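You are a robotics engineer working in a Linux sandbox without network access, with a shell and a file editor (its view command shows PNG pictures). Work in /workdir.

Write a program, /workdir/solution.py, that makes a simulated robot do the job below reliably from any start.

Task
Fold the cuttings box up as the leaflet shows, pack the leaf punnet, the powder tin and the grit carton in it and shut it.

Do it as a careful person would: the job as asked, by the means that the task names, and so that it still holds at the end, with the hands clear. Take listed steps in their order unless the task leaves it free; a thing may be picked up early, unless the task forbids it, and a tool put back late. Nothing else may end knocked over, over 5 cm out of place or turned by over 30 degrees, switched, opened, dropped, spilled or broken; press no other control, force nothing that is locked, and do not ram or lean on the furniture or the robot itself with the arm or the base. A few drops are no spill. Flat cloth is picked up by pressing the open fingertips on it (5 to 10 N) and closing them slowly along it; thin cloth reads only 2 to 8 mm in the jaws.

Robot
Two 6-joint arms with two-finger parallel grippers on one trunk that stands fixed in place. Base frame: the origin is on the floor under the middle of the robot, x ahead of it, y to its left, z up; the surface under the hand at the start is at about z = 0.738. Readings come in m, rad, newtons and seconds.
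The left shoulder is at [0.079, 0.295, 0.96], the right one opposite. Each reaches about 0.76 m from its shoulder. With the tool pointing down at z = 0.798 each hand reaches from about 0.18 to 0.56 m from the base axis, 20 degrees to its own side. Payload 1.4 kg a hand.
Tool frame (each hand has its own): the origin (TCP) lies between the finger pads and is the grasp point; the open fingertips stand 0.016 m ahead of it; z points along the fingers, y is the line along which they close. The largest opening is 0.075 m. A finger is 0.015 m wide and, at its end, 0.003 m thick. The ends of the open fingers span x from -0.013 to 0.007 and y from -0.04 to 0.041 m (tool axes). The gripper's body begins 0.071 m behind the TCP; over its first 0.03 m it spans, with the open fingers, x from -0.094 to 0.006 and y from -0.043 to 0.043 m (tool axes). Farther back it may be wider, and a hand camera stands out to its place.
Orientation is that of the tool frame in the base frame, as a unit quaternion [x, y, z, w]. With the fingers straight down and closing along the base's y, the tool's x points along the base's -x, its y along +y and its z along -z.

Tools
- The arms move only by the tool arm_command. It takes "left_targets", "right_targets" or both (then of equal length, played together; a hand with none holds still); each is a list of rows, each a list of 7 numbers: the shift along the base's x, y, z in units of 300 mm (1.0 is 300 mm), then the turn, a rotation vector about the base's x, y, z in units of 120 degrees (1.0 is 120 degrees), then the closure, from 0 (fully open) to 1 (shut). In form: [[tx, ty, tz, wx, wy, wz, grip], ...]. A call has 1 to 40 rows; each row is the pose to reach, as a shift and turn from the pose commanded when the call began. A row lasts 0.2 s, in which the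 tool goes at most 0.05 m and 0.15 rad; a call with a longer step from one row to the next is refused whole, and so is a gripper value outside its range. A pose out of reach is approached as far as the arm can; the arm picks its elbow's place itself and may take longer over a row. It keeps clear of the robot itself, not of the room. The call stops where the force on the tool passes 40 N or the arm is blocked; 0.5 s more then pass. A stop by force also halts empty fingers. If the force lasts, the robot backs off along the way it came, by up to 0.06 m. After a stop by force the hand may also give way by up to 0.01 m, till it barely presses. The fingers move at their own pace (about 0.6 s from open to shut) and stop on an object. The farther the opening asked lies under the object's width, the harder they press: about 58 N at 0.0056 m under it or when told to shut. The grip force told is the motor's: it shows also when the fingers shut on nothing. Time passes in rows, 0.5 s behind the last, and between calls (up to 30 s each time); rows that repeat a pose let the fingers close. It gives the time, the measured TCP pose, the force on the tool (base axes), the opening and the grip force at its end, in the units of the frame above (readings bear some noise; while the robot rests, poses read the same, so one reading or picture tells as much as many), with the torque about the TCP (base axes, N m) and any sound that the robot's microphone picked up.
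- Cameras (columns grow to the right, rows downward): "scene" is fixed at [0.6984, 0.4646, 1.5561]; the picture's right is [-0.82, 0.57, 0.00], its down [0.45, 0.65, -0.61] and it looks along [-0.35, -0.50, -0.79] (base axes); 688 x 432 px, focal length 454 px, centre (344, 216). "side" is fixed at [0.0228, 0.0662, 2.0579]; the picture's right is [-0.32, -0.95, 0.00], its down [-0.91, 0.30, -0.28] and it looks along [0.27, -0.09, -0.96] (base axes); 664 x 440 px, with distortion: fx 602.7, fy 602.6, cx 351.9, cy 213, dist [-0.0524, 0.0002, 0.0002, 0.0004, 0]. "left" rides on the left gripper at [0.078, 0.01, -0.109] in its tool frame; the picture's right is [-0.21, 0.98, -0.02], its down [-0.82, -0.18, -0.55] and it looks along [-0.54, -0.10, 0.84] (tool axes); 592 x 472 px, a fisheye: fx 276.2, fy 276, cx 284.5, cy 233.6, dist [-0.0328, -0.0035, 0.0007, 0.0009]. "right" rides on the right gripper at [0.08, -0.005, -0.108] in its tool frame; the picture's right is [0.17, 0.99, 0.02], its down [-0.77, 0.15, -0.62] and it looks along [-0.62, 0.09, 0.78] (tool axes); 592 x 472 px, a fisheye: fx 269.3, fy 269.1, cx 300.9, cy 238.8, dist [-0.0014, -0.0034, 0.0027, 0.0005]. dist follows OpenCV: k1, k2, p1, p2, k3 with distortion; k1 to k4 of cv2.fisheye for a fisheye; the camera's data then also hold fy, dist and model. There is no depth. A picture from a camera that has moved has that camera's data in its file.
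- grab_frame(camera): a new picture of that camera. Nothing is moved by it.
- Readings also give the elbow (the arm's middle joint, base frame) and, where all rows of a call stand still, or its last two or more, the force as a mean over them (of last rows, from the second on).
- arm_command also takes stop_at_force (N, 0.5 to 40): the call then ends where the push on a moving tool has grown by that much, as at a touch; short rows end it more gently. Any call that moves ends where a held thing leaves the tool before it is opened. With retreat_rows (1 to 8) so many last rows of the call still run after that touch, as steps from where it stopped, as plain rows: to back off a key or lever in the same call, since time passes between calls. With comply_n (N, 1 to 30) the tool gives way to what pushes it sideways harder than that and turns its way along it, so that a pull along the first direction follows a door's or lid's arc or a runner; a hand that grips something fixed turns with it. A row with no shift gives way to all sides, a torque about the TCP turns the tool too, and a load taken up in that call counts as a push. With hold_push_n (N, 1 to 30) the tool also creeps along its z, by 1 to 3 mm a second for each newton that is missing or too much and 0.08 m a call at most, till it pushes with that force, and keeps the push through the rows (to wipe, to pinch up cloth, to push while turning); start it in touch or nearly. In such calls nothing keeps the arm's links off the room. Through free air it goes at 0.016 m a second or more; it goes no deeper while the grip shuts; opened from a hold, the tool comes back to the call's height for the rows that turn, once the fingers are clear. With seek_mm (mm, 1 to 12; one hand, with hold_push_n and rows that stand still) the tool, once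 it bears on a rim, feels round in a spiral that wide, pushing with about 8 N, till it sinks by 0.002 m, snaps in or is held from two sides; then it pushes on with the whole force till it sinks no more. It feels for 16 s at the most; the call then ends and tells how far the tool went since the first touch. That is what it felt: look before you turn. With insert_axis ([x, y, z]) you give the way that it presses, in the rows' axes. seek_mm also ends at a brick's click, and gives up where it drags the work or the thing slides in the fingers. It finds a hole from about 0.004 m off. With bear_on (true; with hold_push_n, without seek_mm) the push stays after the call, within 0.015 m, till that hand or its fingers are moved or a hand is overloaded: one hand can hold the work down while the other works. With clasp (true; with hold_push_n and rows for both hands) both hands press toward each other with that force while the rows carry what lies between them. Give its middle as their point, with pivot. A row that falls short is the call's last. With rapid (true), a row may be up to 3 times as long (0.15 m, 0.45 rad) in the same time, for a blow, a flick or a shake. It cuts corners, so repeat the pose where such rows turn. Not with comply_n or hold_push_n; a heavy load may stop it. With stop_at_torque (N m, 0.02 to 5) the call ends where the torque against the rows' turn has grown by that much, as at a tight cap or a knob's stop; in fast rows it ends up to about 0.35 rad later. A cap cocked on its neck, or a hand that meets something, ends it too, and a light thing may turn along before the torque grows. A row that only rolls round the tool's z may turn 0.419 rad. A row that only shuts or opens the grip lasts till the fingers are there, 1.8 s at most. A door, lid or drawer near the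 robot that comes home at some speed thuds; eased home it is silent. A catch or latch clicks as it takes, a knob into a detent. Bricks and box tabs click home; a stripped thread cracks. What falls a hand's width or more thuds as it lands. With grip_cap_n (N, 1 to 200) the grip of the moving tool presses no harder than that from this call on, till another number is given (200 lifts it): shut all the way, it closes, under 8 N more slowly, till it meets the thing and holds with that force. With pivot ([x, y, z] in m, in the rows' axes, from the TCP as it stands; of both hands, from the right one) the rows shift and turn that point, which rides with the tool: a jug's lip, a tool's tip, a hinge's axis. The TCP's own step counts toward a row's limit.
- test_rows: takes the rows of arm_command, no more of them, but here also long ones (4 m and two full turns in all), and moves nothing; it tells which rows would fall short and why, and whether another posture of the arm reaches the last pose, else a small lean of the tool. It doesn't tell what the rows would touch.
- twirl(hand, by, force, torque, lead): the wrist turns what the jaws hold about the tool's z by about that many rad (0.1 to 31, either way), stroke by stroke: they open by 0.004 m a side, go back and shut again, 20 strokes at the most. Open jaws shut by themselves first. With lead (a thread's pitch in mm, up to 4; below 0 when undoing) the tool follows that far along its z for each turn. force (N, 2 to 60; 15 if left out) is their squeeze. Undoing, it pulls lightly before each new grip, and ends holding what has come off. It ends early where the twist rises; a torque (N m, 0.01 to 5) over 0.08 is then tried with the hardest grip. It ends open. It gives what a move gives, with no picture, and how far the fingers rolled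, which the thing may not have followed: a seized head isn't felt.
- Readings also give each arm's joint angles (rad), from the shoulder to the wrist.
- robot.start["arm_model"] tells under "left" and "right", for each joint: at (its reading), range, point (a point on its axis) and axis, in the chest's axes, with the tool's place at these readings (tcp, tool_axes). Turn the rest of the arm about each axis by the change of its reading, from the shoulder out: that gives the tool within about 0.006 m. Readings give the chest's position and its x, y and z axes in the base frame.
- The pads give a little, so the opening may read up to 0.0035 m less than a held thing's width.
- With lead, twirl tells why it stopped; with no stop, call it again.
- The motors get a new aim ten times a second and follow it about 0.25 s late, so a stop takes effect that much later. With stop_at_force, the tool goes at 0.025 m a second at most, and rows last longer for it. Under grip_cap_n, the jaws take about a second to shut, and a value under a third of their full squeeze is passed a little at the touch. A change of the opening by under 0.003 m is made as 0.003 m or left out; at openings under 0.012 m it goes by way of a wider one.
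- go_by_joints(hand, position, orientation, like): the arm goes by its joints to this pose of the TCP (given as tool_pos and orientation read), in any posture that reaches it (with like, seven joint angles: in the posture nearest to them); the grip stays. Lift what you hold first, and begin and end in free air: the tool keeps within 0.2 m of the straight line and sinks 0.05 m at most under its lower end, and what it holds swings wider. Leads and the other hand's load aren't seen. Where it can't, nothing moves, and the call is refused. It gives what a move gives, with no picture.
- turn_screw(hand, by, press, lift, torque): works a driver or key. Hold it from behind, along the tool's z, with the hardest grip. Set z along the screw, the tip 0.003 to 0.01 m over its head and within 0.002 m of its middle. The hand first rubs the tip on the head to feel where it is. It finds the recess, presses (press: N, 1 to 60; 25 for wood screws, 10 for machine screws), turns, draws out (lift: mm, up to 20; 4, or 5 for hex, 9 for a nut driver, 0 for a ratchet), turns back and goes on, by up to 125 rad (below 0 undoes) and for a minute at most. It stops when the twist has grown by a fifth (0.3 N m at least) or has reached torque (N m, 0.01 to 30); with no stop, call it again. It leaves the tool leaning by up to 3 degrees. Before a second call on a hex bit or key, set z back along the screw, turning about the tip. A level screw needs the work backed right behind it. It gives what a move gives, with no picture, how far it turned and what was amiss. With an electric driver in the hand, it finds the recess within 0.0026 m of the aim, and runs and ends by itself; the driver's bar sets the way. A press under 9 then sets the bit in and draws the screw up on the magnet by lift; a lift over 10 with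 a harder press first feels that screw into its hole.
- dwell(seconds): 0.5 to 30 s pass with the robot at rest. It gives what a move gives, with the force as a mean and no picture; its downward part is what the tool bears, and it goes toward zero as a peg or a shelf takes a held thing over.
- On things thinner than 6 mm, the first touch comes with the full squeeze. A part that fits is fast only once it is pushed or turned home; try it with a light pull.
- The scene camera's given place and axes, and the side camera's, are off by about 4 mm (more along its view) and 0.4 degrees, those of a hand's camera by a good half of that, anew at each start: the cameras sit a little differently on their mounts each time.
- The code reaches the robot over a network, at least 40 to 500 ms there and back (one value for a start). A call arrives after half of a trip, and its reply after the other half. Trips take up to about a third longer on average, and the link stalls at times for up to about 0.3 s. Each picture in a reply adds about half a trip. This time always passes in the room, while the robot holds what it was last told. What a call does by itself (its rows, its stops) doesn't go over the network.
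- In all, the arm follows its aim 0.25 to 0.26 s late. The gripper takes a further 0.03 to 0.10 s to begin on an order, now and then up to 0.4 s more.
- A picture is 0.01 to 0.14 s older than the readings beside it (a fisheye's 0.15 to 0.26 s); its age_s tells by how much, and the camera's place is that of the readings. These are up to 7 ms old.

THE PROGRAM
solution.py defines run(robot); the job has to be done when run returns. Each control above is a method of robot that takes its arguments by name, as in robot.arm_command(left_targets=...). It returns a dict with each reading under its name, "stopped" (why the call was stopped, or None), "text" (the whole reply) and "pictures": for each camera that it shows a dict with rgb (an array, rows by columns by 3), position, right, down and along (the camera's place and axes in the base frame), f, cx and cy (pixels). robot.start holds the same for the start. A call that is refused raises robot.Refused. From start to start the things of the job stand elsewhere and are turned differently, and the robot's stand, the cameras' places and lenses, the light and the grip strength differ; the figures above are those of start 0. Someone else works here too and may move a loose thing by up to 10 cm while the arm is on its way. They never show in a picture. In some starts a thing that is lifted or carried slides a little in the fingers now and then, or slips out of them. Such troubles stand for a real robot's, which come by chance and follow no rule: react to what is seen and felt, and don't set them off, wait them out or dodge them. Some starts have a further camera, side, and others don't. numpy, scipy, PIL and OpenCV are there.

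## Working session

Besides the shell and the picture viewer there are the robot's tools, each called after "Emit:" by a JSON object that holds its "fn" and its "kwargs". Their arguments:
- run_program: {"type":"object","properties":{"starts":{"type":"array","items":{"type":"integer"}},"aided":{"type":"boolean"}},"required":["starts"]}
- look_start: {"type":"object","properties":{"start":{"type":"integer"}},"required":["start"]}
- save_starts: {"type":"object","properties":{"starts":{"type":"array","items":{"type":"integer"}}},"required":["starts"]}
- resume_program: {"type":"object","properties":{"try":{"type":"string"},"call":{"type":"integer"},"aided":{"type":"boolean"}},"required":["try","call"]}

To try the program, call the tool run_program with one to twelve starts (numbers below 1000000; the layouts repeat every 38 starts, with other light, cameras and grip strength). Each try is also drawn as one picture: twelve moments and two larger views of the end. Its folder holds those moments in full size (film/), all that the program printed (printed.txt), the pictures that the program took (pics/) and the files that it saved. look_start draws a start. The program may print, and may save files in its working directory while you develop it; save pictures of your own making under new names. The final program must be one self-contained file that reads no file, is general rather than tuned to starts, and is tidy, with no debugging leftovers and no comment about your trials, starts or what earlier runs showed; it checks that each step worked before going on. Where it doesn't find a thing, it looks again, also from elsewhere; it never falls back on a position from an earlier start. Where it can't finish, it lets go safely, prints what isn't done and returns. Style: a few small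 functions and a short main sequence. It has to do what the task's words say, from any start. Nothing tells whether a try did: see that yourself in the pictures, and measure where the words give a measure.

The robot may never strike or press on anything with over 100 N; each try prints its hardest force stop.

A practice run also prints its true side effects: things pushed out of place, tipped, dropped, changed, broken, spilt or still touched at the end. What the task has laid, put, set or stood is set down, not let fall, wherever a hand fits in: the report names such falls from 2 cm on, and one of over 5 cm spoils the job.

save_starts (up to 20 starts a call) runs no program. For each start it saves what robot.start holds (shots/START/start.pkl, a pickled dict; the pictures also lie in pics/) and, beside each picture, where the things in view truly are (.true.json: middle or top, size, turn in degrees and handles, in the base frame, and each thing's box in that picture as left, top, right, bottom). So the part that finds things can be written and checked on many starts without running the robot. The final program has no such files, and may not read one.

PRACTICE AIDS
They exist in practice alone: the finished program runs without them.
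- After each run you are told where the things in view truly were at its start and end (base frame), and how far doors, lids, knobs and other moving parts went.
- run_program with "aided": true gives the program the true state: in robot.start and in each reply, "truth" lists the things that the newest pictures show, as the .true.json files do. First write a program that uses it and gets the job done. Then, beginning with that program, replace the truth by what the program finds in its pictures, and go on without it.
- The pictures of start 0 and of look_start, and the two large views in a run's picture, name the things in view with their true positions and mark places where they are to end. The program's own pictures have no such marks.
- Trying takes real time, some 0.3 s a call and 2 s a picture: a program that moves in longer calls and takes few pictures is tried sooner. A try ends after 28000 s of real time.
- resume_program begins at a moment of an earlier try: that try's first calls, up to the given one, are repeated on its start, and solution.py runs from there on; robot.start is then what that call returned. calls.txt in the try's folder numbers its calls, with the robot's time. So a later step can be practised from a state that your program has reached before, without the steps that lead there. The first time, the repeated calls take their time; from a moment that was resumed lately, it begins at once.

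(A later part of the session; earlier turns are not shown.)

```bash
cd /workdir; cat w/p/4_things.py w/p/5_move.py w/p/5z_carry.py w/p/6_ready.py
```

```text
# ---------------------------------------------------------------- the table and the things on it

Thing = namedtuple('Thing', 'place heading length width')
NAMES = {PUNNET: 'leaf punnet', CARTON: 'grit carton', TIN: 'powder tin'}
USUAL_SIZES = {PUNNET: (70, 50), CARTON: (65, 42), TIN: (45, 45)}
THING_HEIGHT = 21
CELL = 2
GRID = np.stack(np.meshgrid(range(100, 800, CELL), range(-720, 720, CELL), [0], indexing='ij'), -1)[:, :, 0]


def cells(points):
    return np.int32((np.asarray(points) - GRID[0, 0])[..., :2] / CELL + .5)


def disc(diameter):
    return cv2.getStructuringElement(cv2.MORPH_ELLIPSE, (diameter // CELL | 1,) * 2)


def clearance(free):
    return CELL * cv2.distanceTransform(np.uint8(free), cv2.DIST_L2, 5)


def top_view(views, height):
    """What the views show at each cell of GRID at this height; near views count most."""
    points, votes = GRID + height * Z, np.zeros(GRID.shape[:2] + (TIN + 1,))
    for view in views:
        weights = norm(points - view.camera[:3, 3], axis=-1, keepdims=True) ** -6
        votes += weights * (sample(view.kinds, view.project(points))[..., None] == range(TIN + 1))
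    votes[..., UNSEEN] = 0
    return votes.argmax(-1)


def find_things(job, views):
    """The best blob for each kind of thing: of its colour and size, and with table or card all round it."""
    tops, feet = top_view(views, THING_HEIGHT), top_view(views, 3)
    found, region = {}, table_top(feet) | (norm(GRID - job.frame[:3, 3], axis=-1) < 100)
    for kind, usual in USUAL_SIZES.items():
        top, foot = (cv2.morphologyEx(np.uint8(level == kind), cv2.MORPH_CLOSE, disc(14)) for level in (tops, feet))
        count, blobs = cv2.connectedComponents(cv2.morphologyEx(top & foot & region, cv2.MORPH_OPEN, disc(18)))
        least = .75
        for blob in (np.uint8(blobs == i) for i in range(1, count)):
            middle, size, heading = cv2.minAreaRect(np.float32(GRID[blob > 0][:, :2]))
            length, width = np.sort(size)[::-1] + CELL
            around = tops[cv2.dilate(blob, disc(30)) > cv2.dilate(blob, disc(20))]
            doubt = abs(np.log(np.divide((length, width), usual))).sum() + 1 - np.isin(around, (TABLE, CARD)).mean()
            if doubt < least:
                least, found[kind] = doubt, Thing(np.r_[middle, 0], heading + 90 * (size[0] < size[1]), length, width)
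    return found


# ---------------------------------------------------------------- moving and looking

# A pose on a hand's way: the tool's point `at` (from the shut fingertips) is at `place` and presses with `push`.
Way = namedtuple('Way', 'place axes opening push at seconds', defaults=(None, 0 * Z, 0 * Z, 0))
ROW_TIME, MOST_ROWS = .2, 40


class Stopped(Failed):
    """A move was cut short."""


def stay(way, seconds):
    return way._replace(seconds=seconds)


def expect_height(arm, lowest, highest):
    """Stops where the fingers have sunk or are held up too far, since the card is then not as it should be."""
    if not lowest < arm.tip()[2, 3] - arm.goal[2, 3] < highest:
        raise Stopped('the card did not give as it should')


class Job:
    """The robot and what it knows of the box and the things. `fore` is the arm at the box's front."""

    def __init__(self, robot):
        self.robot, self.arms = robot, [Arm(robot.start, name) for name in ('left', 'right')]
        self.box, self.things, self.series, self.clicks = flat_box(380, 45, 180), {}, [], 0

    @property
    def frame(self):
        return box_frame(self.box)

    @property
    def fore(self):
        return self.arms[int(self.frame[1, 1] > 0)]

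    @property
    def rear(self):
        return self.arms[int(self.frame[1, 1] <= 0)]

    def go(self, arm, *ways, **options):
        self.move({arm: ways}, **options)

    def both(self, *pairs, **options):
        self.move(dict(zip((self.fore, self.rear), zip(*pairs))), **options)

    def move(self, paths, frame=None, speed=120, spin=35, **options):
        """Leads arms together through their ways, which are in the box frame unless another is given."""
        frame = self.frame if frame is None else frame
        mirror = np.diag([1, np.sign(np.linalg.det(frame)), 1, 1])
        rows = {arm: [] for arm in paths}
        for ways in zip(*paths.values()):
            legs, times = [], [ROW_TIME]
            for arm, way in zip(paths, ways):
                at, push = apply(mirror, way.at), frame[:3, :3] @ way.push
                first = arm.goal @ pose(at)
                change = gap(first, frame @ pose(way.place, way.axes) @ mirror)
                legs.append((arm, at, first, change, arm.push, push))
                times += [way.seconds, norm(change[:3]) / speed, np.degrees(norm(change[3:])) / spin,
                          norm(push - arm.push) / 20]
                if way.opening not in (None, arm.opening):
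                    times.append(.4 + abs(way.opening - arm.opening) / 45)
                    arm.opening = way.opening
            count = int(np.ceil(max(times) / ROW_TIME - 1e-6))
            for arm, at, first, change, before, push in legs:
                rows[arm] += [arm.row(moved(first, t * change) @ pose(-at), before + t * (push - before), at)
                              for t in np.arange(1, count + 1) / count]
        self.play(rows, options)

    def play(self, rows, options):
        for i in range(0, max(map(len, rows.values())), MOST_ROWS):
            self.send({arm: rows[arm][i:i + MOST_ROWS] for arm in rows}, options)

    def send(self, rows, options):
        """Plays rows. Where card merely leaves the jaws the robot stops too; then both arms go on as they were."""
        targets = {arm.name + '_targets': arm.targets(rows[arm]) for arm in rows}
        strides = [norm(np.diff(t[:, :6], axis=0, prepend=0).reshape(-1, 2, 3), axis=2) for t in targets.values()]
        reply = self.robot.arm_command(**{name: t.tolist() for name, t in targets.items()},
                                       rapid=bool(np.any(np.concatenate(strides) > (.16, .069))), **options)
        self.clicks += reply['text'].count('click')
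        for arm in self.arms:
            arm.note(reply)
        why = reply['stopped']
        lost = [arm for arm in self.arms if why or f'{arm.name} hand out of reach' in reply['text']]
        for arm in lost:
            arm.sent, arm.in_step = arm.read, False
        if why and 'left the tool' in why:
            done = int(re.search(r'\d+', why + ' 1').group()) - 1
            rest = {arm: rows[arm][done:] + rows[arm][-1:] for arm in rows}
            count = max(map(len, rest.values()))
            self.play({arm: arm.eased(rest.get(arm, [arm.last_row] * count)) for arm in self.arms}, {})
        elif lost:
            for arm in lost:
                arm.restart()
            raise Stopped(why or 'a pose was out of reach')

    def settle(self, arm):
        """A stop leaves the commanded pose unknown; in free air this sets it anew."""
        with suppress(self.robot.Refused):
            reply = self.robot.go_by_joints(hand=arm.name, position=(arm.sent[:3, 3] / 1000).tolist(),
                                            orientation=Rotation.from_matrix(arm.sent[:3, :3]).as_quat().tolist(),
                                            like=np.insert(arm.q, 2, 0).tolist())
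            arm.note(reply)
            arm.in_step = not reply['stopped']

    def rise(self, *arms, height=80, loosen=0):
        """Takes the push off these hands, opens them by `loosen`, and lifts them straight up."""
        paths = {}
        for arm in arms:
            place, axes = arm.goal[:3, 3], arm.goal[:3, :3]
            paths[arm] = (Way(place, axes), Way(place, axes, min(75, arm.width + loosen) if loosen else None),
                          Way((*place[:2], max(height, place[2])), axes))
        self.move(paths, ROOM)
        for arm in arms:
            if not arm.in_step:
                self.settle(arm)

    def park(self, *arms):
        self.rise(*arms)
        self.move({arm: [Way((0, -210, 130), aim(150)) if arm is self.fore else Way((0, 310, 130), aim(210))]
                   for arm in arms}, speed=200)

    def see(self, ways, frame=None):
        self.move({arm: (way, stay(way, .6)) for arm, way in ways.items()}, frame, speed=180)
        return [View(self.robot.grab_frame(camera=arm.name)['pictures'][arm.name], arm) for arm in ways]

    def see_box(self, height=130, aslant=False):
        self.rise(*self.arms, height=height - 30)
        rear = Way((0, 280, height - 70), aim(180, -40), 0) if aslant else Way((0, 225, height), aim(270), 0)
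        return self.see({self.fore: Way((0, -75, height), aim(90), 0), self.rear: rear})

    def look(self, hoped, height=130):
        """Sees where the box is and how far the creases in `hoped` are folded, then parks both hands."""
        for extra in (0, 60):
            views = self.see_box(height + extra, aslant='lid' in hoped)
            box = search({**self.box, **hoped}, views, PLACE, (24, 12, 4))
            for name in [*hoped] * 2:
                box = max(({**box, name: angle} for angle in (box[name], *range(-42 if 'ear' in name else -6, 125, 6))),
                          key=lambda trial: match(trial, views) - 2 * abs(trial[name] - hoped[name]))
            box = search(box, views, PLACE, (4, 2))
            spread = {**dict.fromkeys([*PANELS][1:], 2), **dict.fromkeys(hoped, 5), 'x': 5, 'y': 5, 'yaw': 2}
            box, fitted = fit_box(box, views, spread)
            if fitted > 120:
                self.box = box
                return self.park(*self.arms)
        raise Failed('the box cannot be made out')

    def until(self, done, act, hoped, what, height=130):
        """Acts and looks until done() holds."""
        for _ in range(8):
            try:
                act()
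            except Stopped:
                self.rise(*self.arms, height=height, loosen=10)
            self.look(hoped, height)
            if done():
                return
        raise Failed(what)


# ---------------------------------------------------------------- carrying things

def bearing(arm, place):
    return np.degrees(np.arctan2(*(place - arm.points[0])[1::-1]))


def stretch(arm, place):
    return norm((place - arm.points[0])[..., :2], axis=-1)


def grasp_for(job, kind):
    """The arm that is nearer to a thing, and its tool axes for taking it across its width."""
    place, heading = job.things[kind][:2]
    arm = job.arms[int(place[1] < 0)]
    roll = bearing(arm, place) if kind == TIN else nearest(heading, bearing(arm, place))
    return arm, aim(roll, np.clip((290 - place[0]) / 4, 0, 16), 180)


def pick(job, kind):
    """Looks at a thing from above and grips it; returns the arm."""
    for attempt in range(8):
        before = job.things[kind]
        arm, axes = grasp_for(job, kind)
        job.rise(*job.arms)
        job.move({a: [Way((360, 320 * a.side, 130), aim(-20 * a.side))] for a in job.arms}, ROOM, speed=200)
        job.go(arm, Way(before.place + 100 * Z, axes, 75), frame=ROOM, speed=180, grip_cap_n=200)
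        thing = find_things(job, job.see({arm: Way(before.place + 70 * Z, axes)}, ROOM)).get(kind)
        job.things[kind] = thing or find_things(job, survey(job, 25 * (attempt % 3))).get(kind, before)
        if thing is None or norm(thing.place - before.place) > 20 or grasp_for(job, kind)[0] is not arm:
            continue
        axes = axes @ turn(Z, 0 if kind == TIN else nearest(before.heading - thing.heading, 0))
        job.go(arm, Way(thing.place + 45 * Z, axes, min(75, thing.width + 22)), Way(thing.place + 7 * Z, axes),
               frame=ROOM, speed=50)
        job.go(arm, Way(thing.place + 7 * Z, axes, 0, seconds=2.5), frame=ROOM, grip_cap_n=8)
        if abs(arm.width - thing.width) < 12 and arm.tip()[2, 3] < 14:
            return arm
        job.rise(arm, loosen=20)
    raise Failed(f'the {NAMES[kind]} could not be picked up')


def set_down(job, arm, place, axes, frame=None):
    """Lowers what a hand holds and lets go of it; tells whether it came down all the way."""
    job.go(arm, Way(place + 22 * Z, axes), frame=frame)
    job.go(arm, Way(place, axes), Way(place, axes, None, -.7 * Z, seconds=.6), frame=frame, speed=25)
    if arm.tip()[2, 3] > place[2] + 9:
        return False
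    job.go(arm, Way(place, axes, arm.width + 7, seconds=1.2), Way(place + 50 * Z, axes), frame=frame, speed=60)
    return True


def set_aside(job, kind, spot):
    """Moves a thing low over the table to a free spot."""
    for _ in range(8):
        arm = pick(job, kind)
        held, width = arm.tip(), arm.width
        place, swivel = held[:3, 3], bearing(arm, spot) - bearing(arm, held[:3, 3])
        end, axes = spot + place[2] * Z, turn(Z, swivel) @ held[:3, :3]
        job.go(arm, Way(place + 38 * Z, held[:3, :3]), Way(end + 38 * Z, axes), frame=ROOM, speed=100)
        if arm.width > width - 8:
            set_down(job, arm, end, axes, ROOM)
            job.rise(arm, loosen=10)
            job.things[kind] = job.things[kind]._replace(place=spot, heading=job.things[kind].heading + swivel)
            return
    raise Failed(f'the {NAMES[kind]} could not be set aside')


# ---------------------------------------------------------------- getting ready

# A notch in the blank's outline at its front and one across from it at its back, each with the way out of it.
NOTCHES = np.array([[(84, -129, 0), (.7, -.7, 0)], [(-98, 130, 0), (-.9, .43, 0)]])


def between(box, target, part):
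    return flat_box(*(box[name] + part * (target[name] - box[name]) for name in PLACE))


def survey(job, shift=0):
    """Pictures of the whole work area."""
    job.rise(*job.arms, height=120)
    return [view for x, y, tilt in ((330, 150, 0), (420, 150, 20), (420, 360, 20), (330, 360, 0))
            for view in job.see({arm: Way((x + shift / 2, arm.side * (y + shift), 200), aim(0, tilt, 0), 0)
                                 for arm in job.arms}, ROOM)]


def learn_arms(job, blank, views):
    """Finds the arms' errors and the blank's place from views of it; tells whether both hands saw enough of it."""
    sights = [s for s in (sight(view, blank) for view in views) if s]
    if any(sum(s.view.arm is arm for s in sights) < 2 for arm in job.arms):
        return False
    job.series.append((blank, sights))
    job.box = calibrate(job.arms, job.series)
    for view in views:
        view.camera = view.expected()
    return True


def look_round(job):
    """Finds the blank and the three things; returns a map of the table."""
    for shift in (0, 50, -30):
        views = survey(job, shift)
        if learn_arms(job, find_blank(views), views):
            job.things.update(find_things(job, views))
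            if len(job.things) == len(NAMES):
                return top_view(views, 0)
    raise Failed('the blank or one of the things was not found')


def work_place(job, ground):
    """Where the blank is best folded: across the robot's front, on the table and short of what stands behind."""
    band = np.isin(ground, (TABLE, CARD, CARTON, TIN)) & (table_top(ground) > 0)
    band |= norm(GRID - job.things[PUNNET].place, axis=-1) < 65
    band = cv2.morphologyEx(np.uint8(band), cv2.MORPH_CLOSE, disc(16))[:, abs(GRID[0, :, 1]) < 180].all(1)
    taken = GRID[~band, 0, 0]
    near, far = taken[taken < 400].max(initial=100), taken[taken > 480].min(initial=800)
    yaw = nearest(0, job.box['yaw'])
    return flat_box(np.clip(np.clip(378, near + 95, far - 155), 365, 412), -45 * np.cos(np.radians(yaw)), yaw)


def handy(places):
    """Whether an upright hand can take a thing there."""
    return (places[..., 0] > 290) & (np.hypot(places[..., 0] - 60, abs(places[..., 1]) - 300) < 450)


def make_room(job, ground, target):
    """Sets aside the things that lie in the blank's way or are awkward to reach."""
    swept = np.zeros(ground.shape, np.uint8)
    edges = np.concatenate([box_edges(between(job.box, target, part))[0] for part in (0, .5, 1)])
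    cv2.fillConvexPoly(swept, cv2.convexHull(cells(edges)[:, ::-1].copy()), 1)
    room = clearance(swept == 0)
    for kind in sorted(NAMES, key=lambda k: -abs(job.things[k].place[1])):
        place = job.things[kind].place
        if room[tuple(cells(place))] > job.things[kind].length / 2 + 35 and handy(place):
            continue
        side = np.sign(place[1])
        others = [norm(GRID - thing.place, axis=-1) - 45 for k, thing in job.things.items() if k != kind]
        ground[(norm(GRID - place, axis=-1) < 60) & (table_top(ground) > 0)] = TABLE
        table = cv2.morphologyEx(np.uint8(ground == TABLE), cv2.MORPH_CLOSE, disc(16))
        merit = np.min([clearance(table), room - 40, *others], axis=0).clip(max=60)
        merit -= norm(GRID - (380, 360 * side, 0), axis=-1) / 10 + 1000 * ~(handy(GRID + 15 * X) & handy(GRID - 15 * X))
        spot = GRID.reshape(-1, 3)[merit.argmax()]
        set_aside(job, kind, spot)


def slide_blank(job, target):
    """Takes the blank between two fingertips in opposite notches and pushes on until the soft arms are at target."""
    def spot(arm, s, part, out=0):
        notch, mouth = NOTCHES[int(arm is job.rear)] * (s, 1, 1)
        return apply(box_frame(between(job.box, target, part)), notch + out * mouth)

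    def awkward(s):
        places = {arm: spot(arm, s, 0) for arm in job.arms}
        return max(200 - sum(arm.side * place[1] for arm, place in places.items()),
                   *(max(stretch(arm, place) - 510, 290 - place[0]) for arm, place in places.items()))

    def way(arm, part, out, height=0, force=0, pull=0):
        place = spot(arm, diagonal, part, out)
        axes = aim(-65 * arm.side, np.clip(stretch(arm, place) / 5 - 80, 0, 35), bearing(arm, place))
        push = pull * unit(spot(arm, diagonal, part + .1, out) - place) - force * Z
        return Way(place + height * Z, axes, 0, push, seconds=.4)

    diagonal = min((1, -1), key=awkward)
    job.move({arm: [way(arm, 0, 15, 60), way(arm, 0, 15, 12)] for arm in job.arms}, ROOM)
    job.move({arm: [way(arm, 0, 15), way(arm, 0, 15, 0, 1.5), way(arm, 0, -6, 0, 1.5),
                    *(way(arm, part, -6, 0, 1.5, 1) for part in np.linspace(0, 1, 7))] for arm in job.arms},
             ROOM, speed=30)
    for _ in range(3):
        lags = {arm: (spot(arm, diagonal, 1) - arm.tip()[:3, 3]) * (1, 1, 0) for arm in job.arms}
        job.move({arm: [way(arm, 1, 0, 0, 1.5, 1)._replace(place=arm.goal[:3, 3] + lag.clip(-8, 8))]
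                  for arm, lag in lags.items()}, ROOM, speed=30)
    job.move({arm: [way(arm, 1, 3, 0, 1.5), way(arm, 1, 8), way(arm, 1, 8, 15)] for arm in job.arms}, ROOM, speed=30)


def lay_out_blank(job):
    """Brings the blank to where both hands can work on it, and there learns the arms' errors closely."""
    ground = look_round(job)
    target = work_place(job, ground)
    make_room(job, ground, target)
    for _ in range(9):
        views = job.see({arm: Way((400, 140 * arm.side, 170), aim(0, 8, 0), 0) for arm in job.arms}, ROOM)
        job.box = fit_box(find_blank(views), views, {'x': 10, 'y': 10, 'yaw': 4})[0]
        job.box['yaw'] = nearest(job.box['yaw'], target['yaw'], 360)
        if all(abs(job.box[name] - target[name]) < most for name, most in zip(PLACE, (7, 12, 3))):
            break
        with suppress(Stopped):
            slide_blank(job, target)
        job.rise(*job.arms)
    else:
        raise Failed('the blank could not be slid into reach')
    for _ in range(2):
        views = job.see_box()
        for arm, s, y0 in ((job.fore, 1, 0), (job.rear, -1, 130)):
            job.park(*job.arms)
            for x, y, z, roll, tilt in ((0, -110, 70, 0, 0), (-30, -110, 70, 0, 45), (-80, -90, 80, 50, 0),
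                                        (-30, 40, 80, 0, 20), (-70, -30, 70, -45, 0), (-70, -60, 80, -90, 30),
                                        (70, -60, 80, -90, 30), (60, -20, 70, -90, 0)):
                views += job.see({arm: Way((x, y0 + s * y, z), aim(180 + s * roll, s * tilt))})
        if learn_arms(job, job.box, views):
            return job.look({})
    raise Failed('the blank cannot be made out')
```

```bash
cd /workdir; cat w/p/7_fold.py w/p/8_shut.py; cat w/dev.py
```

```text
# ---------------------------------------------------------------- folding

def hold_down(job, arm, y, axes, force=22, z=3):
    spot = np.array([0, y, z])
    job.go(arm, Way((0, y, 90), axes, 0), Way(spot + 12 * Z, axes))
    job.go(arm, Way(spot, axes), Way(spot, axes, 0, -2 * Z, seconds=.4), Way(spot, axes, 0, -force * Z, seconds=2),
           speed=30)


def nip(job, arm, crease, out, length, axes, rocks=(14, 22)):
    """Starts a fold: one finger presses behind the crease, the other grips the panel's edge, and the hand rocks."""
    axis, finger, spot = np.cross(out, Z), np.sign(axes[:, 1] @ out), crease - 4 * out + HALF_CARD * Z

    def way(angle, span, opening, force=0, height=0, share=0, seconds=0):
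        rock = turn(axis, angle)
        return Way(spot + height * Z + rock @ out * span * share, rock @ axes, opening,
                   -force * Z - .33 * max(force - 4, 0) * out, finger * span * (share - .5) * Y, seconds)

    span, wide = length + 4, length + 12
    job.go(arm, way(-3, wide, wide, height=70), way(-3, wide, wide, height=12),
           way(-3, wide, wide, height=10, seconds=.6))
    job.go(arm, way(-3, wide, wide), way(-3, wide, wide, 2, share=.2, seconds=.4), way(-3, wide, wide, 24, share=.2),
           way(-3, span, 0, 24, share=.2, seconds=1), speed=30, grip_cap_n=13.5)
    for angle in rocks:
        if arm.width < length - 8:
            raise Stopped('the edge slipped')
        job.go(arm, way(angle, span, 0, 24, seconds=1.6), way(angle, span, 0, 24, seconds=2.6))
    job.go(arm, way(15, span, 0, 24), way(15, span, span + 8, 3, seconds=.4), way(15, span + 8, None),
           way(15, span + 8, None, height=30), way(0, span + 8, None, height=70))


def swing(job, arm, crease, out, length, axes, first, lean, angle, seconds, moment, last):
    """Lifts a started panel on one fingertip and holds it overfolded, so that it springs back to about upright."""
    axis, edge, opening = np.cross(out, Z), length * out - HALF_CARD * Z, 48
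    tilt = turn(axis, -lean)
    at = (-6 * np.sign(axes[2, 0].round(2)), opening / 2 * np.sign(axes[:, 1] @ out), 0)

    def way(place, push=0 * Z):
        return Way(crease + place, tilt @ axes, opening, push, at)

    def under(fold, effort=0, bite=0, off=0, height=0):
        return way(turn(axis, fold) @ edge - 11 * tilt @ Z + off * out + height * Z,
                   turn(axis, fold) @ (effort * moment / length * Z - bite * out))

    def behind(fold, effort):
        return way(turn(axis, fold) @ (edge - 11 * out), effort * moment / (length - 11) * turn(axis, fold) @ Z)

    low, middle, high, upright = np.clip((16, 35, 55, 90), first, 90 - lean)
    job.go(arm, under(low, off=12, height=70), under(low, off=12, height=10))
    job.go(arm, under(low, off=10), under(low, off=-1), stay(under(low + 1, .2, 4.5), .6), under(middle, .7, 4.5),
           under(high, .9, 2), under(upright, 1), speed=30)
    job.go(arm, *(behind(fold, 1.1) for fold in range(100, angle - 10, 20)), stay(behind(angle, last), .4),
           stay(behind(angle, last), seconds), speed=40)
    job.go(arm, behind(.85 * angle, .5), behind(.68 * angle, .1), behind(.53 * angle, 0),
           way(turn(axis, angle / 2) @ edge + 15 * Z + 8 * out), speed=50)
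    job.rise(arm)


def raise_sides(job):
    def flat():
        return [s for s in (-1, 1) if job.box['side', s] < 74]

    def act():
        for s in flat()[::-1]:
            if job.box['side', s] < 8:
                nip(job, job.fore, np.array([81.5 * s, -40, HALF_CARD]), s * X, 51, aim(90))
        job.go(job.fore, Way((-120, -50, 90), aim(90, 30)))
        hold_down(job, job.rear, 45, aim(270, -38))
        for s in flat():
            swing(job, job.fore, np.array([81.5 * s, -40, HALF_CARD]), s * X, 51, aim(90, 30), job.box['side', s],
                  lean=7 + 2 * s, angle=151, seconds=10, moment=160, last=3.3)

    ears = {('ear', s, end): -20 for s in (-1, 1) for end in (-1, 1)}
    job.until(lambda: not flat(), act, {('side', -1): 89, ('side', 1): 89, **ears}, 'the sides are not up')


def fold_ear(job, arm, s, end):
    """Pinches an ear and turns it in, well past the right angle to which it springs back."""
    def way(fold, opening, height=30, finger=0):
        place = (81.5 * s, 66 * end, 0) + turn(Z, fold * s * end) @ (0, 46 * end, height)
        axes = aim(180 + (max(fold, 10 + 10 * s) - 90) * s * end)
        return Way(place, axes, opening, at=finger * opening / 2 * Y)

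    seen = job.box['ear', s, end]
    first = max(seen, 0)
    job.go(arm, way(seen - 28, 64, 70, -end), way(seen - 28, 64, 30, -end), way(first - 18, 64, 30, -end))
    job.go(arm, way(first + 6 + 8 * s, 0), grip_cap_n=20)
    job.go(arm, *(way(fold, 0) for fold in np.linspace(first + 23, 143, 7)), stay(way(143, 0), 6))
    job.go(arm, way(120, 0), way(95, 0), way(86, 0), way(86, 16), way(86, 16, 70))


def fold_ears(job, end):
    def out():
        return [s for s in (-1, 1) if job.box['ear', s, end] < 60]

    def act():
        if end < 0:
            hold_down(job, job.rear, 145, aim(270, -35), 20)
        else:
            hold_down(job, job.fore, -95, aim(180, 30))
        for s in out():
            fold_ear(job, job.fore if end < 0 else job.rear, s, end)

    job.until(lambda: not out(), act, {('ear', -1, end): 84, ('ear', 1, end): 84}, 'the ears are not folded in')


def fold_ears_in(job):
    fold_ears(job, -1)
    fold_ears(job, 1)


def outer_finger(y, z, tilt, opening, push=(0, 0)):
    """A way of the fore hand's finger that is farther from the lid."""
    return Way((0, y, z), aim(180, tilt), opening, (0, *push), opening / 2 * Y)


def lift_front(job):
    """Gets a finger under the inner wall, lifts the front wall by it and starts the crease at the wall's top."""
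    def arc(y, z, radius, angle, tilt, moment=140, bite=0):
        lift = turn(X, -angle)[1:, 1:]
        return outer_finger(*((y, z) - radius * lift[:, 0]), tilt, 42, lift @ (bite, moment / radius))

    arm = job.fore
    job.go(arm, outer_finger(-190, 40, 36, 42), outer_finger(-190, 12, 36, 42), grip_cap_n=200)
    job.go(arm, outer_finger(-186, 4, 36, 42), outer_finger(-170, 4, 36, 42), outer_finger(-168, 5, 36, 42, (1.5, .5)),
           outer_finger(-165, 19, 36, 42, (1.5, 1)), speed=30)
    job.go(arm, *(arc(-69, HALF_CARD, radius, angle, 38, bite=bite) for radius, angle, bite in (
        (96, 25, 1), (92, 40, .5), (84, 55, 0), (76, 72, 0), (72, 86, 0), (71, 97, 0))), speed=40)
    job.go(arm, *(stay(arc(-69, 53, 22, angle, 90 - .4 * angle, 170), 1) for angle in (125, 145, 165, 185)), speed=30)
    expect_height(arm, -13, 20)
    job.go(arm, *(stay(arc(-64, 53, 22, angle, 10, 170), 1.4) for angle in (205, 225, 225, 225)), speed=30)
    job.go(arm, arc(-66, 53, 30, 220, 10, 50), arc(-66, 53, 40, 190, 20, 0), arc(-66, 53, 50, 160, 30, 0),
           outer_finger(-50, 115, 30, 42), speed=50)


def lock_front(job):
    """One finger backs the front wall while the other folds the inner wall over the ears and presses it home."""
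    def fork(angle, radius, tilt, push, wall=-70.5, shut=False):
        _, y, z = (0, -66, 54) + turn(X, -angle) @ Y * -radius
        cos, sin = np.cos(np.radians(tilt)), np.sin(np.radians(tilt))
        span = (y - wall) / cos if tilt > 0 else (y - wall) * cos + (z - 53) * sin
        return Way((0, y, z), aim(180, tilt), 0 if shut else span, (0, *push), -span / 2 * Y, 2 * shut)

    arm = job.fore
    job.go(arm, outer_finger(-160, 110, 30, 42), outer_finger(-160, 28, 60, 50), grip_cap_n=200)
    job.go(arm, outer_finger(-125, 32, 60, 50, (.3, 0)), outer_finger(-100, 36, 60, 50, (1, -.5)),
           outer_finger(-72, 35, 58, 50, (3.5, -1)), speed=35)
    job.go(arm, fork(155, 28, 44, (3.5, -2), -72), fork(175, 28, 30, (3, -3.5), -72), speed=30)
    for way in (fork(200, 31, 12, (2.5, -5), -72), fork(220, 38, -3, (1.5, -5), -72), fork(238, 45, -15, (0, -4), -72)):
        job.go(arm, way, speed=30)
        expect_height(arm, -20, 13)
    for angle, radius, tilt, down, grip in ((250, 42, -15, 0, 15), (262, 39, -12, 0, 30), (262, 37, 0, 0, 30),
                                            (262, 37, 0, 10, 8), (262, 37, 0, 22, 18)):
        if job.clicks < 2:
            job.go(arm, fork(angle, radius, tilt, (0, -down), shut=True), speed=30, grip_cap_n=grip)
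    job.go(arm, fork(262, 37, 0, (0, 0), shut=True))
    job.go(arm, stay(outer_finger(-76, 18, 0, 20), 2), outer_finger(-80, 80, 0, 28))


def fold_front(job):
    def act():
        if job.box['front'] + job.box['top'] + job.box['inner'] < 7:
            nip(job, job.fore, np.array([0, -127, HALF_CARD]), -Y, 48.6, aim(180), (16, 26, 34))
        hold_down(job, job.rear, 40, aim(270, -42))
        if job.box['front'] < 35:
            lift_front(job)
        lock_front(job)
        if job.clicks:
            job.park(job.rear)
            hold_down(job, job.fore, -64, aim(120), 24, z=55)

    job.until(lambda: job.clicks >= 2 and job.box['front'] > 85, act, {'front': 90, 'top': 85, 'inner': 95},
              'the front wall is not locked')


def raise_wings_and_flap(job):
    def flat():
        return [s for s in (-1, 1) if job.box['wing', s] < 87]

    def act():
        for s in flat()[::-1]:
            if job.box['wing', s] < 9:
                nip(job, job.rear, np.array([77 * s, 200, HALF_CARD]), s * X, 43, aim(270))
        if job.box['flap'] < 9:
            nip(job, job.rear, np.array([0, 248, HALF_CARD]), Y, 43, aim(180))
        job.go(job.rear, Way((0, 300, 100), aim(270, -36)))
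        hold_down(job, job.fore, 130, aim(185, 21))
        for s in flat():
            swing(job, job.rear, np.array([77 * s, 208, HALF_CARD]), s * X, 43, aim(270, -36), job.box['wing', s],
                  lean=6 + s, angle=168, seconds=1, moment=140, last=2.2)
        if job.box['flap'] < 63:
            job.go(job.rear, Way((0, 310, 100), aim(180, -15)))
            swing(job, job.rear, np.array([0, 248, HALF_CARD]), Y, 43, aim(180), job.box['flap'],
                  lean=15, angle=127, seconds=2, moment=130, last=1.1)

    job.until(lambda: not flat() and job.box['flap'] >= 63, act, {('wing', -1): 93, ('wing', 1): 93, 'flap': 77},
              "the lid's wings and flap are not up")


# ---------------------------------------------------------------- packing and shutting

def put_in(job, kind, x, y):
    """Carries a thing to its spot in the box; if it does not go down there, sets it back where it lay."""
    arm = pick(job, kind)
    held, width = arm.tip(), arm.width
    place, axes = held[:3, 3], held[:3, :3]
    s = 1 if arm is job.rear else -1
    gate, slot = Way((0, 80 + 230 * s, 78), aim(180 + 30 * s)), aim(180 if kind == CARTON else 180 + 90 * s)
    job.go(arm, Way((*place[:2], 45), axes), frame=ROOM)
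    job.go(arm, gate, Way((x, y, 78), slot))
    if arm.width > width - 8 and not set_down(job, arm, np.array([x, y, place[2] + 2 * HALF_CARD]), slot):
        job.go(arm, Way((x, y, 78), slot), gate)
        job.go(arm, Way((*place[:2], 45), axes), frame=ROOM)
        set_down(job, arm, place, axes, ROOM)
        job.rise(arm, loosen=10)


def packed(job, kind):
    """Looks for a thing, in the box and else all round; tells whether it lies in the box."""
    job.park(*job.arms)
    job.things[kind] = (find_things(job, job.see({job.fore: Way((0, 40, 110), aim(90), 75)})).get(kind)
                        or find_things(job, survey(job)).get(kind, job.things[kind]))
    return all(abs(apply(inv(job.frame), job.things[kind].place)[:2]) < (55, 48))


def pack(job):
    end = np.sign(apply(inv(job.frame), job.things[TIN].place)[1])
    for kind, x, y in ((PUNNET, -36, 2), (CARTON, 31, 4 - 23 * end), (TIN, 31, 4 + 29 * end)):
        for _ in range(8):
            put_in(job, kind, x, y)
            if packed(job, kind):
                break
        else:
            raise Failed(f'the {NAMES[kind]} is not packed')
    job.look({})


def on_lid(angle, distance, off=1):
    """A place over the lid's outside, with the back wall upright, and the direction into the lid there."""
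    axes = turn(X, 90 + angle)
    return (0, 69, 52.5) + axes @ (0, distance, -HALF_CARD - off), axes @ Z


def start_back_wall(job):
    """One hand holds the front wall while the other lifts the lid by a wing, so that it stays off the table."""
    def wall(height, opening, force=0):
        return Way((-38, -66, height), aim(180, 12, 0), opening, -force * Z)

    def wing(angle, opening=0, height=0, effort=0):
        lift = turn(X, angle)
        return Way((75, 69, HALF_CARD + height) + lift @ (0, 130, 26), aim(270, .2 * angle - 12), opening,
                   effort * lift @ (0, .5, 1.2))

    job.go(job.fore, wall(80, 30), wall(32, 30))
    job.go(job.fore, stay(wall(32, 0), 1.6), wall(32, 0, 8), grip_cap_n=20)
    job.go(job.rear, wing(0, 26, 50), wing(0, 26))
    job.go(job.rear, stay(wing(0), 1.6), grip_cap_n=12)
    job.go(job.rear, *(wing(angle, effort=1) for angle in (15, 35, 52, 64)), stay(wing(64, effort=1), 8), speed=60)
    job.go(job.rear, wing(50, effort=.7), wing(37), stay(wing(37, 20), 1), wing(37, 20, 40), speed=60)
    job.go(job.rear, Way((90, 300, 160), aim(220, -30)))
    job.go(job.fore, wall(32, 0), wall(32, 24), wall(70, 24))


def raise_back_wall(job):
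    """The fore hand backs the box while the rear hand pushes the back wall upright and the lid half over."""
    def stop(force, y=-72, z=40):
        return outer_finger(y, z, 60, 0, (force, -.3 * force))

    def under(radius, angle, tilt, effort=1):
        lift = turn(X, angle)
        return Way((0, 69, HALF_CARD) + lift @ Y * radius, aim(180, -tilt), 56,
                   effort * lift @ (0, -.7, 160 / radius), 28 * Y)

    def over(angle, tilt):
        place, inward = on_lid(angle, 42, 1.5)
        return Way(place, aim(180, -tilt), 56, 3.3 * inward, 28 * Y)

    job.go(job.rear, Way((0, 290, 80), aim(180, -65), 56, at=28 * Y), grip_cap_n=200)
    job.go(job.fore, stop(0, -95, 65), stop(0, -85), grip_cap_n=200)
    job.both((stop(0, -80), under(150, 24, 65, 0)), (stop(1), under(95, 38, 65, .3)), speed=50)
    job.both((stop(2), under(84, 55, 63)), (stop(2), under(82, 75, 60)), speed=40)
    job.both((stop(3), over(28, 60)), speed=40)
    job.both((stop(2), over(44, 58)), (stop(1), over(57, 52)), speed=30)


def tuck_lid(job):
    """The rear hand holds the back wall while the fore hand cups the lid's end, tucks the flap in and presses."""
    def back(push, down=1, tilt=62, opening=56):
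        return Way((0, 71.5, 37), aim(180, -tilt), opening, (0, -push, -down), -opening / 2 * Y)

    def cup(angle, distance, push=0, down=0, tilt=16, off=1, opening=40):
        return Way(on_lid(angle, distance, off)[0], aim(180, tilt), opening, (0, push, -down), -opening / 2 * Y)

    job.go(job.rear, back(1.5, 3.5, 46), speed=30)
    job.go(job.fore, outer_finger(-125, 52, 60, 0), outer_finger(-115, 155, 60, 40), cup(36, 118))
    job.both((cup(45, 118), back(1.5, 3, 46)), (stay(cup(46, 118, -.3, .3), 2), back(.5)), speed=30)
    job.both((cup(47, 110, .3, .7), back(1)), (cup(53, 106, 1, 1.5), back(1.5)), speed=20)
    job.both((cup(61, 95, 3, 2.5), back(3)), speed=20)
    job.both((cup(67, 95, 2.9, 4), back(3)), speed=20)
    job.both((cup(75, 95, 2.3, 5, 12), back(2.6)), speed=20)
    expect_height(job.fore, -25, 8)
    job.both((cup(78, 95, 1.5, 5, 12), back(2.5)), (cup(79, 95, .5, 4, 8, opening=52), back(2.5)), speed=20)
    job.both((cup(80, 96, 0, 3, -12, opening=52), back(2.5)), (cup(81, 96, 0, 3, -12), back(2.5)), speed=20)
    home = cup(90, 96, 0, 8, -3)
    job.both((home, back(3, 0)), (stay(home, 12), back(3, 0)), speed=20)
    job.go(job.rear, back(0, 0, 62, 62), Way((0, 120, 110), aim(180, -50)))
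    job.park(job.rear)
    job.go(job.fore, stay(cup(90, 96, tilt=-3, opening=46), 2), cup(90, 96, tilt=-3, off=40, opening=46), speed=30)


def shut(job):
    def act():
        if job.box['back'] + job.box['lid'] < 14:
            start_back_wall(job)
        raise_back_wall(job)
        tuck_lid(job)

    job.until(lambda: job.box['back'] > 83 and job.box['back'] + job.box['lid'] > 176.8, act,
              {'lid': 92, 'back': 88, 'flap': 88}, 'the lid is not shut', height=190)


STEPS = (('laying out the blank', lay_out_blank), ('sides up', raise_sides), ('ears in', fold_ears_in),
         ('front wall up and locked', fold_front), ('wings and flap up', raise_wings_and_flap),
         ('packing', pack), ('back wall up and lid shut', shut))


def run(robot):
    job = Job(robot)
    for number, (_, step) in enumerate(STEPS):
        try:
            step(job)
        except (Failed, robot.Refused) as why:
            print(f'Stopped: {why}. Not done: {", ".join(name for name, _ in STEPS[number:])}.')
            with suppress(Failed, robot.Refused):
                job.rise(*job.arms, height=150, loosen=10)
            return
    print('The box is folded, packed and shut.')
"""dev wrapper round main.py: logs calls, truth against vision, saves states and views"""
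import sys,os,pickle,time,traceback,shutil,copy
import main
from dv import *
SKIP=('play','go','both','move','send','see','rise','park','<listcomp>','see_box','arm_command','grab_frame','call','<dictcomp>','wrapped','look_')
class Proxy:
    def __init__(s,robot):
        s.r=robot;s.start=robot.start;s.Refused=robot.Refused;s.n=0;s.T={};s.raw={};s.G=np.eye(4);s.told={};s.f=open('log.txt','w');s.job=None;s.clock=0
        os.makedirs('st',exist_ok=True);os.makedirs('v',exist_ok=True);shutil.copy('/workdir/w/main.py','main_.py');s.truth(robot.start)
    def say(s,*a,**k): print(*a,**k,file=s.f,flush=True)
    def truth(s,r):
        if r.get('truth'): s.raw.update(things(r['truth']));s.shift()
        s.clock=r.get('clock',s.clock)
    def shift(s):
        s.T={n:{**t,'centre':apply(s.G,1000*np.array(t['centre']))/1000,'yaw':t.get('yaw',0)+np.degrees(np.arctan2(s.G[1,0],s.G[0,0]))} if 'centre' in t else t for n,t in s.raw.items()}
    def changes(s):
        if 'cuttings box' not in s.T: return ''
        b=true_box(s.T);b['tilt']=s.T['cuttings box'].get('tilt',0) or 0
        t={k:v for k,v in b.items() if abs(v-s.told.get(k,0))>.95};s.told.update(t);out=' '.join(f'{short(k)}={v:.0f}' for k,v in t.items())
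        for n,x in s.T.items():
            if not n.startswith('cuttings') and 'centre' in x:
                c=np.array(x['centre'])*1000
                if n in s.told and norm(c-s.told[n])>2: out+=f' {n[-7:]}={c.round().astype(int)}'
                if n not in s.told or norm(c-s.told[n])>2: s.told[n]=c
        return out
    def caller(s):
        f=sys._getframe(1)
        while f.f_code.co_name in SKIP: f=f.f_back
        return f'{f.f_code.co_name}:{f.f_lineno}'
    def arm_command(s,**k):
        r=s.r.arm_command(**k);s.n+=1;s.truth(r);out=[];s.last=r
        for a in s.job.arms:
            if a.name+'_targets' in k:
                b=copy.copy(a);b.note(r);F=s.job.frame;e=gap(a.goal,b.tip())
                out.append(f"{'FK'[a is s.job.rear]}{a.name[0]} at{apply(inv(F),a.goal[:3,3]).round().astype(int)} off{(e[:3]@F[:3,:3]).round().astype(int)} w{b.width:.1f}".replace('  ',' ').replace('  ',' ').replace('[ ','['))
        extra=[l for l in r['text'].split('\n') if l and not l.startswith(('left_','right_','chest','clock','left joints','right joints','stops so far'))]
        s.say(s.n,f'{s.clock:.0f}s',s.caller(),*out,'|',s.changes(),*(['!!',*extra] if extra else []))
        return r
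    def grab_frame(s,**k):
        r=s.r.grab_frame(**k);s.n+=1;s.truth(r);return r
    def go_by_joints(s,**k):
        try: r=s.r.go_by_joints(**k)
        except s.Refused as e: s.n+=1;s.say(s.n,f'{s.clock:.0f}s settle:0 | !! refused',e);raise
        s.n+=1;s.truth(r);s.say(s.n,f'{s.clock:.0f}s settle:0',k['hand'],(1000*(np.array(r[k['hand']+'_tool_pos'])-k['position'])).round(1),'|',r['stopped']);return r
    def dwell(s,**k):
        r=s.r.dwell(**k);s.n+=1;s.truth(r);return r
    def save(s):
        pickle.dump(({k:[] if k=='series' else v for k,v in vars(s.job).items() if k!='robot'},s.n,s.raw,s.G),open(f'st/{s.n}.pkl','wb'))
def wrap(owner,name,after=None,before=None):
    f=getattr(owner,name)
    def wrapped(*a,**k):
        if before: before(*a,**k)
        t=time.process_time();r=f(*a,**k);wrap.took=time.process_time()-t
        if after: after(r,*a,**k)
        return r
    setattr(owner,name,wrapped)
def setup(robot):
    P=Proxy(robot)
    def made(r,job,*a): P.job=job
    wrap(Job,'__init__',made)
    def seen(views,job,*a,**k): pickle.dump((views,dict(job.box),dict(job.things),P.T),open(f'v/{P.n}.pkl','wb'))
    def state(v): return {k:x for k,x in vars(v).items() if k in('lens','arm','q','mount','camera','width','read')}
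    View.__getstate__=state
    def viewed(r,v,pic,arm): v.width,v.read=arm.width,arm.read
    wrap(View,'__init__',viewed)
    wrap(Job,'see',seen);wrap(Job,'move',lambda *a,**k:P.save())
    def looked(r,job,*a,**k):
        if 'cuttings box' in P.T:
            t=true_box(P.T);t['yaw']=nearest(t['yaw'],job.box['yaw'],360);P.say('LOOK',P.n,f'{wrap.took:.0f}cpu','err:',show(job.box,t,1.5),'|',P.changes())
        else: P.say('LOOK',P.n,show(job.box,tol=3))
        P.save()
    wrap(Job,'look',looked)
    def found(r,*a,**k):
        P.say('THINGS',P.n,*[f"{NAMES[k][-6:]} {t.place[:2].round()} {t.length:.0f}x{t.width:.0f}"+(f" err{(t.place-1000*np.array(P.T[NAMES[k]]['centre']))[:2].round()} {nearest(t.heading-P.T[NAMES[k]].get('yaw',0),0):.0f}deg;" if NAMES[k] in P.T else ';') for k,t in r.items()])
    wrap(main,'find_things',found)
    def cal(r,arms,series):
        t=true_box(P.raw);P.G=flat_pose(*map(r.get,PLACE))@inv(flat_pose(*map(t.get,PLACE)))@pose(-Z*(1000*P.raw['cuttings box']['centre'][2]-1.5));P.shift();P.changes()
        P.say('CAL',P.n,[len(s) for _,s in series],show(r),'true',show(t),f'{wrap.took:.0f}cpu')
    wrap(main,'calibrate',cal)
    def step(name,f):
        def wrapped(job): P.say('STEP',P.n,name);P.save();f(job)
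        return name,wrapped
    main.STEPS=tuple(step(*s) for s in main.STEPS)
    return P
def run(robot,first=0,last=99,state=None,do=None):
    P=setup(robot);main.STEPS=main.STEPS[first:last+1]
    if do: main.STEPS=(('extra',do),)+main.STEPS
    if state:
        d,P.n,T,P.G=pickle.load(open('/workdir/runs/'+state+'.pkl','rb'));P.raw={**T,**P.raw};P.shift()
        def init(job,robot): vars(job).update(d);job.robot=robot;P.job=job
        Job.__init__=init
    main.print=lambda *a:(P.say('END',*a),print(*a))
    try: main.run(P)
    except Exception: P.say('END CRASH',traceback.format_exc());print('crash')
```

```bash
cd /workdir; ./sm 072; grep -n "STEP\|LOOK" runs/072_start35/log.txt | cut -c1-260; cat lq
```

```text
start13 layin@0:sddL sides@82:L ears@113:LL front@149:L wings@186:L packi@226:ppppppL back@280:L END The box is folded, packed and shut.
start19 layin@0:sppppppddddL sides@140:L ears@171:LL front@207:L wings@244:L packi@284:ppppppppL back@351:LLLL END The box is folded, packed and shut.
start23 layin@0:sppppdL sides@96:L ears@127:LL front@163:L wings@199:[220 swing:906  stopped in row 9 (right hand): the force on the tool passed its limit at 40 N (the readin]LL packi@259:ppppppL back@313:L END The box is folded, packed and shut.
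start26 layin@0:sppppddL sides@107:L ears@138:LL front@174:L wings@211:L packi@251:ppppppppL back@318:L END The box is folded, packed and shut.
start30 layin@0:sppppdL sides@97:nLnLL ears@148:LL front@184:L wings@221:L packi@261:ppppppL back@315:L END The box is folded, packed and shut.
start35 layin@0:sppppppddL sides@119:L ears@150:LL front@186:LL wings@237:[263 swing:906  stopped in row 10 (left hand): the force on the tool passed its limit at 40 N (the readin]LL packi@292:ppppppL back@346:LLLL END The box is folded, packed and shut.
1:STEP 0 laying out the blank
90:LOOK 119 0cpu err:  | 
91:STEP 119 sides up
121:LOOK 150 1cpu err: ear+-=22(-24) wing+=2(0) | 
122:STEP 150 ears in
139:LOOK 168 1cpu err: ear+-=84(-24) | 
156:LOOK 186 1cpu err: ear+-=84(-24) | 
157:STEP 186 front wall up and locked
182:LOOK 212 1cpu err: y=1(-1) top=19(50) inner=57(16) ear+-=84(-23) ear--=84(88) | 
206:LOOK 237 1cpu err: top=85(89) inner=95(90) ear+-=84(-32) ear--=86(90) | 
207:STEP 237 wings and flap up
241:LOOK 272 1cpu err: top=85(89) inner=95(90) flap=7(10) ear+-=84(-33) ear--=86(90) wing-=96(94) | 
260:LOOK 292 1cpu err: top=85(89) inner=95(90) flap=76(73) side+=75(73) ear+-=84(-33) ear--=86(90) | 
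261:STEP 292 packing
314:LOOK 346 0cpu err: front=85(89) top=85(89) inner=95(90) back=-1(1) lid=-2(-0) flap=79(73) side+=77(73) ear+-=84(-32) wing+=91(94) side-=88(91) ear--=85(90) | 
315:STEP 346 back wall up and lid shut
343:LOOK 375 1cpu err: x=354(353) front=93(89) top=85(87) inner=95(92) back=52(60) lid=26(29) flap=79(76) ear+-=83(-40) wing+=88(86) side-=91(89) ear--=86(90) ear-+=82(86) wing-=98(94) | 
362:LOOK 395 1cpu err: front=92(89) top=85(87) inner=95(92) lid=32(33) ear+-=84(-46) wing+=88(86) ear--=86(90) ear-+=81(87) | 
388:LOOK 422 1cpu err: top=85(87) inner=95(92) flap=56(55) side+=89(88) ear+-=86(-65) ear++=81(111) ear--=86(90) ear-+=79(101) | 
414:LOOK 449 1cpu err: top=78(87) inner=95(93) lid=90(95) flap=87(85) ear+-=86(-68) ear++=81(91) ear--=86(90) ear-+=78(90) | 
#!/bin/bash
# ./lq RUN from to : log without things, looks' moves and small ear/side changes
W=400 /workdir/lg $1 $2 $3 | grep -v "look:\|see_box:" | sed -E 's/ +(punnet|der tin|carton)=\[[^]]*\]//g; s/ (ear..|side.)=(8[3-9]|9[0-2])(\([0-9]+\))?//g; s/([a-z_]+):[0-9]+ /\1 /; s/ [0-9]+cpu//; s/\.[0-9] / /g' | cut -c1-${W:-140}
```

```bash
cd /workdir; cat w/dv.py; cat w/t6.py; cat w/fin.py; ls runs | tail -50 | tr '\n' ' '; nproc
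```

```text
"""dev helpers"""
from main import *
from cam import load,boxframe
from mont import mont
import pickle,time
np.set_printoptions(suppress=True,linewidth=200,precision=2)
COL=np.uint8([(0,0,0),(60,110,40),(90,140,190),(220,220,220),(0,255,255),(0,0,255)])
def draw(v,box=None):
    im=v.lens['rgb'][...,::-1].copy()
    if box:
        for o in np.split(np.int32(16*v.project(box_edges(box)[0])),RIM_ENDS): cv2.polylines(im,[o],True,(255,0,255),1,cv2.LINE_AA,4)
    return im
TN={'front wall':'front','wall top':'top','inner wall':'inner','back wall':'back','lid':'lid','lid flap':'flap'}
def things(tr): return {t['name']:t for t in (tr['things'] if isinstance(tr,dict) else tr)}
def true_box(T):
    t=T['cuttings box'];s=1 if np.cos(np.radians(t['yaw']))<0 else -1;N=dict(TN)
    for a,k in(('right',s),('left',-s)): N.update({a+' side':('side',k),a+' front ear':('ear',k,-1),a+' back ear':('ear',k,1),a+' lid wing':('wing',k)})
    return {**flat_box(t['centre'][0]*1000,t['centre'][1]*1000,t['yaw']),**{N[n[13:]]:t['now'] for n,t in T.items() if n[13:] in N}}
def short(k): return k if isinstance(k,str) else k[0]+''.join('+-'[v<0] for v in k[1:])
def show(b,ref=None,tol=.5): return ' '.join(f'{short(k)}={v:.0f}'+(f'({ref[k]:.0f})' if ref else '') for k,v in b.items() if abs(v-(ref[k] if ref else 0))>tol)
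def views(path):
    """views saved by dev.py, sorted anew by the present code"""
    import copy
    V,box,th,T=pickle.load(open('/workdir/runs/'+path+'.pkl','rb'));out=[]
    for v in V:
        a=copy.copy(v.arm);a.q,a.width,a.read=v.q,v.width,v.read;out.append(View(v.lens,a))
    return out,box,th,T
from dv import *
import sys
I=[]
for p in sys.argv[1:]:
    for v in views(p)[0]: I+=[np.r_[draw(v),COL[v.kinds]]]
cv2.imwrite('/tmp/a.png',cv2.resize(np.concatenate(I,1),None,fx=.75,fy=.75,interpolation=cv2.INTER_AREA))
import sys,glob,re,pickle
from dv import *
for d in sorted(sum((glob.glob(f'/workdir/runs/{r}_*') for r in sys.argv[1:]),[])):
    L=open(d+'/log.txt').read()
    if 'back wall up and lid shut\n' not in L: continue
    out=[]
    for n in re.findall(r'LOOK (\d+)',L.split('back wall up and lid shut\n')[1]):
        j,_,T,G=pickle.load(open(f'{d}/st/{n}.pkl','rb'));b=j['box'];t=true_box(T)
        dz=1000*(T['cuttings box lid']['centre'][2]-T['cuttings box']['centre'][2])
        out.append(f"seen {b['back']:.1f}+{b['lid']:.1f}={b['back']+b['lid']:.1f} true {t['lid']:.1f} tot {180-np.degrees(np.arcsin(min(1,(dz-51)/64))):.1f} flap {t['flap']:.0f}")
    print(d[14:],' | '.join(out))
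053_start8 054_start8 055_start8 056_start8 058_start0 058_start23 058_start8 059_start23 059_start8 060_start0 060_start8 061_start0 062_start0 063_start0 063_start23 063_start8 064_start8 065_start8 066_start0 067_start1 067_start2 067_start3 067_start4 067_start5 067_start6 068_start2 068_start3 068_start4 068_start5 068_start6 068_start7 069_start10 069_start11 069_start12 069_start3 069_start8 069_start9 070_start13 070_start14 070_start15 070_start24 070_start26 070_start27 071_start13 072_start13 072_start19 072_start23 072_start26 072_start30 072_start35 2
```

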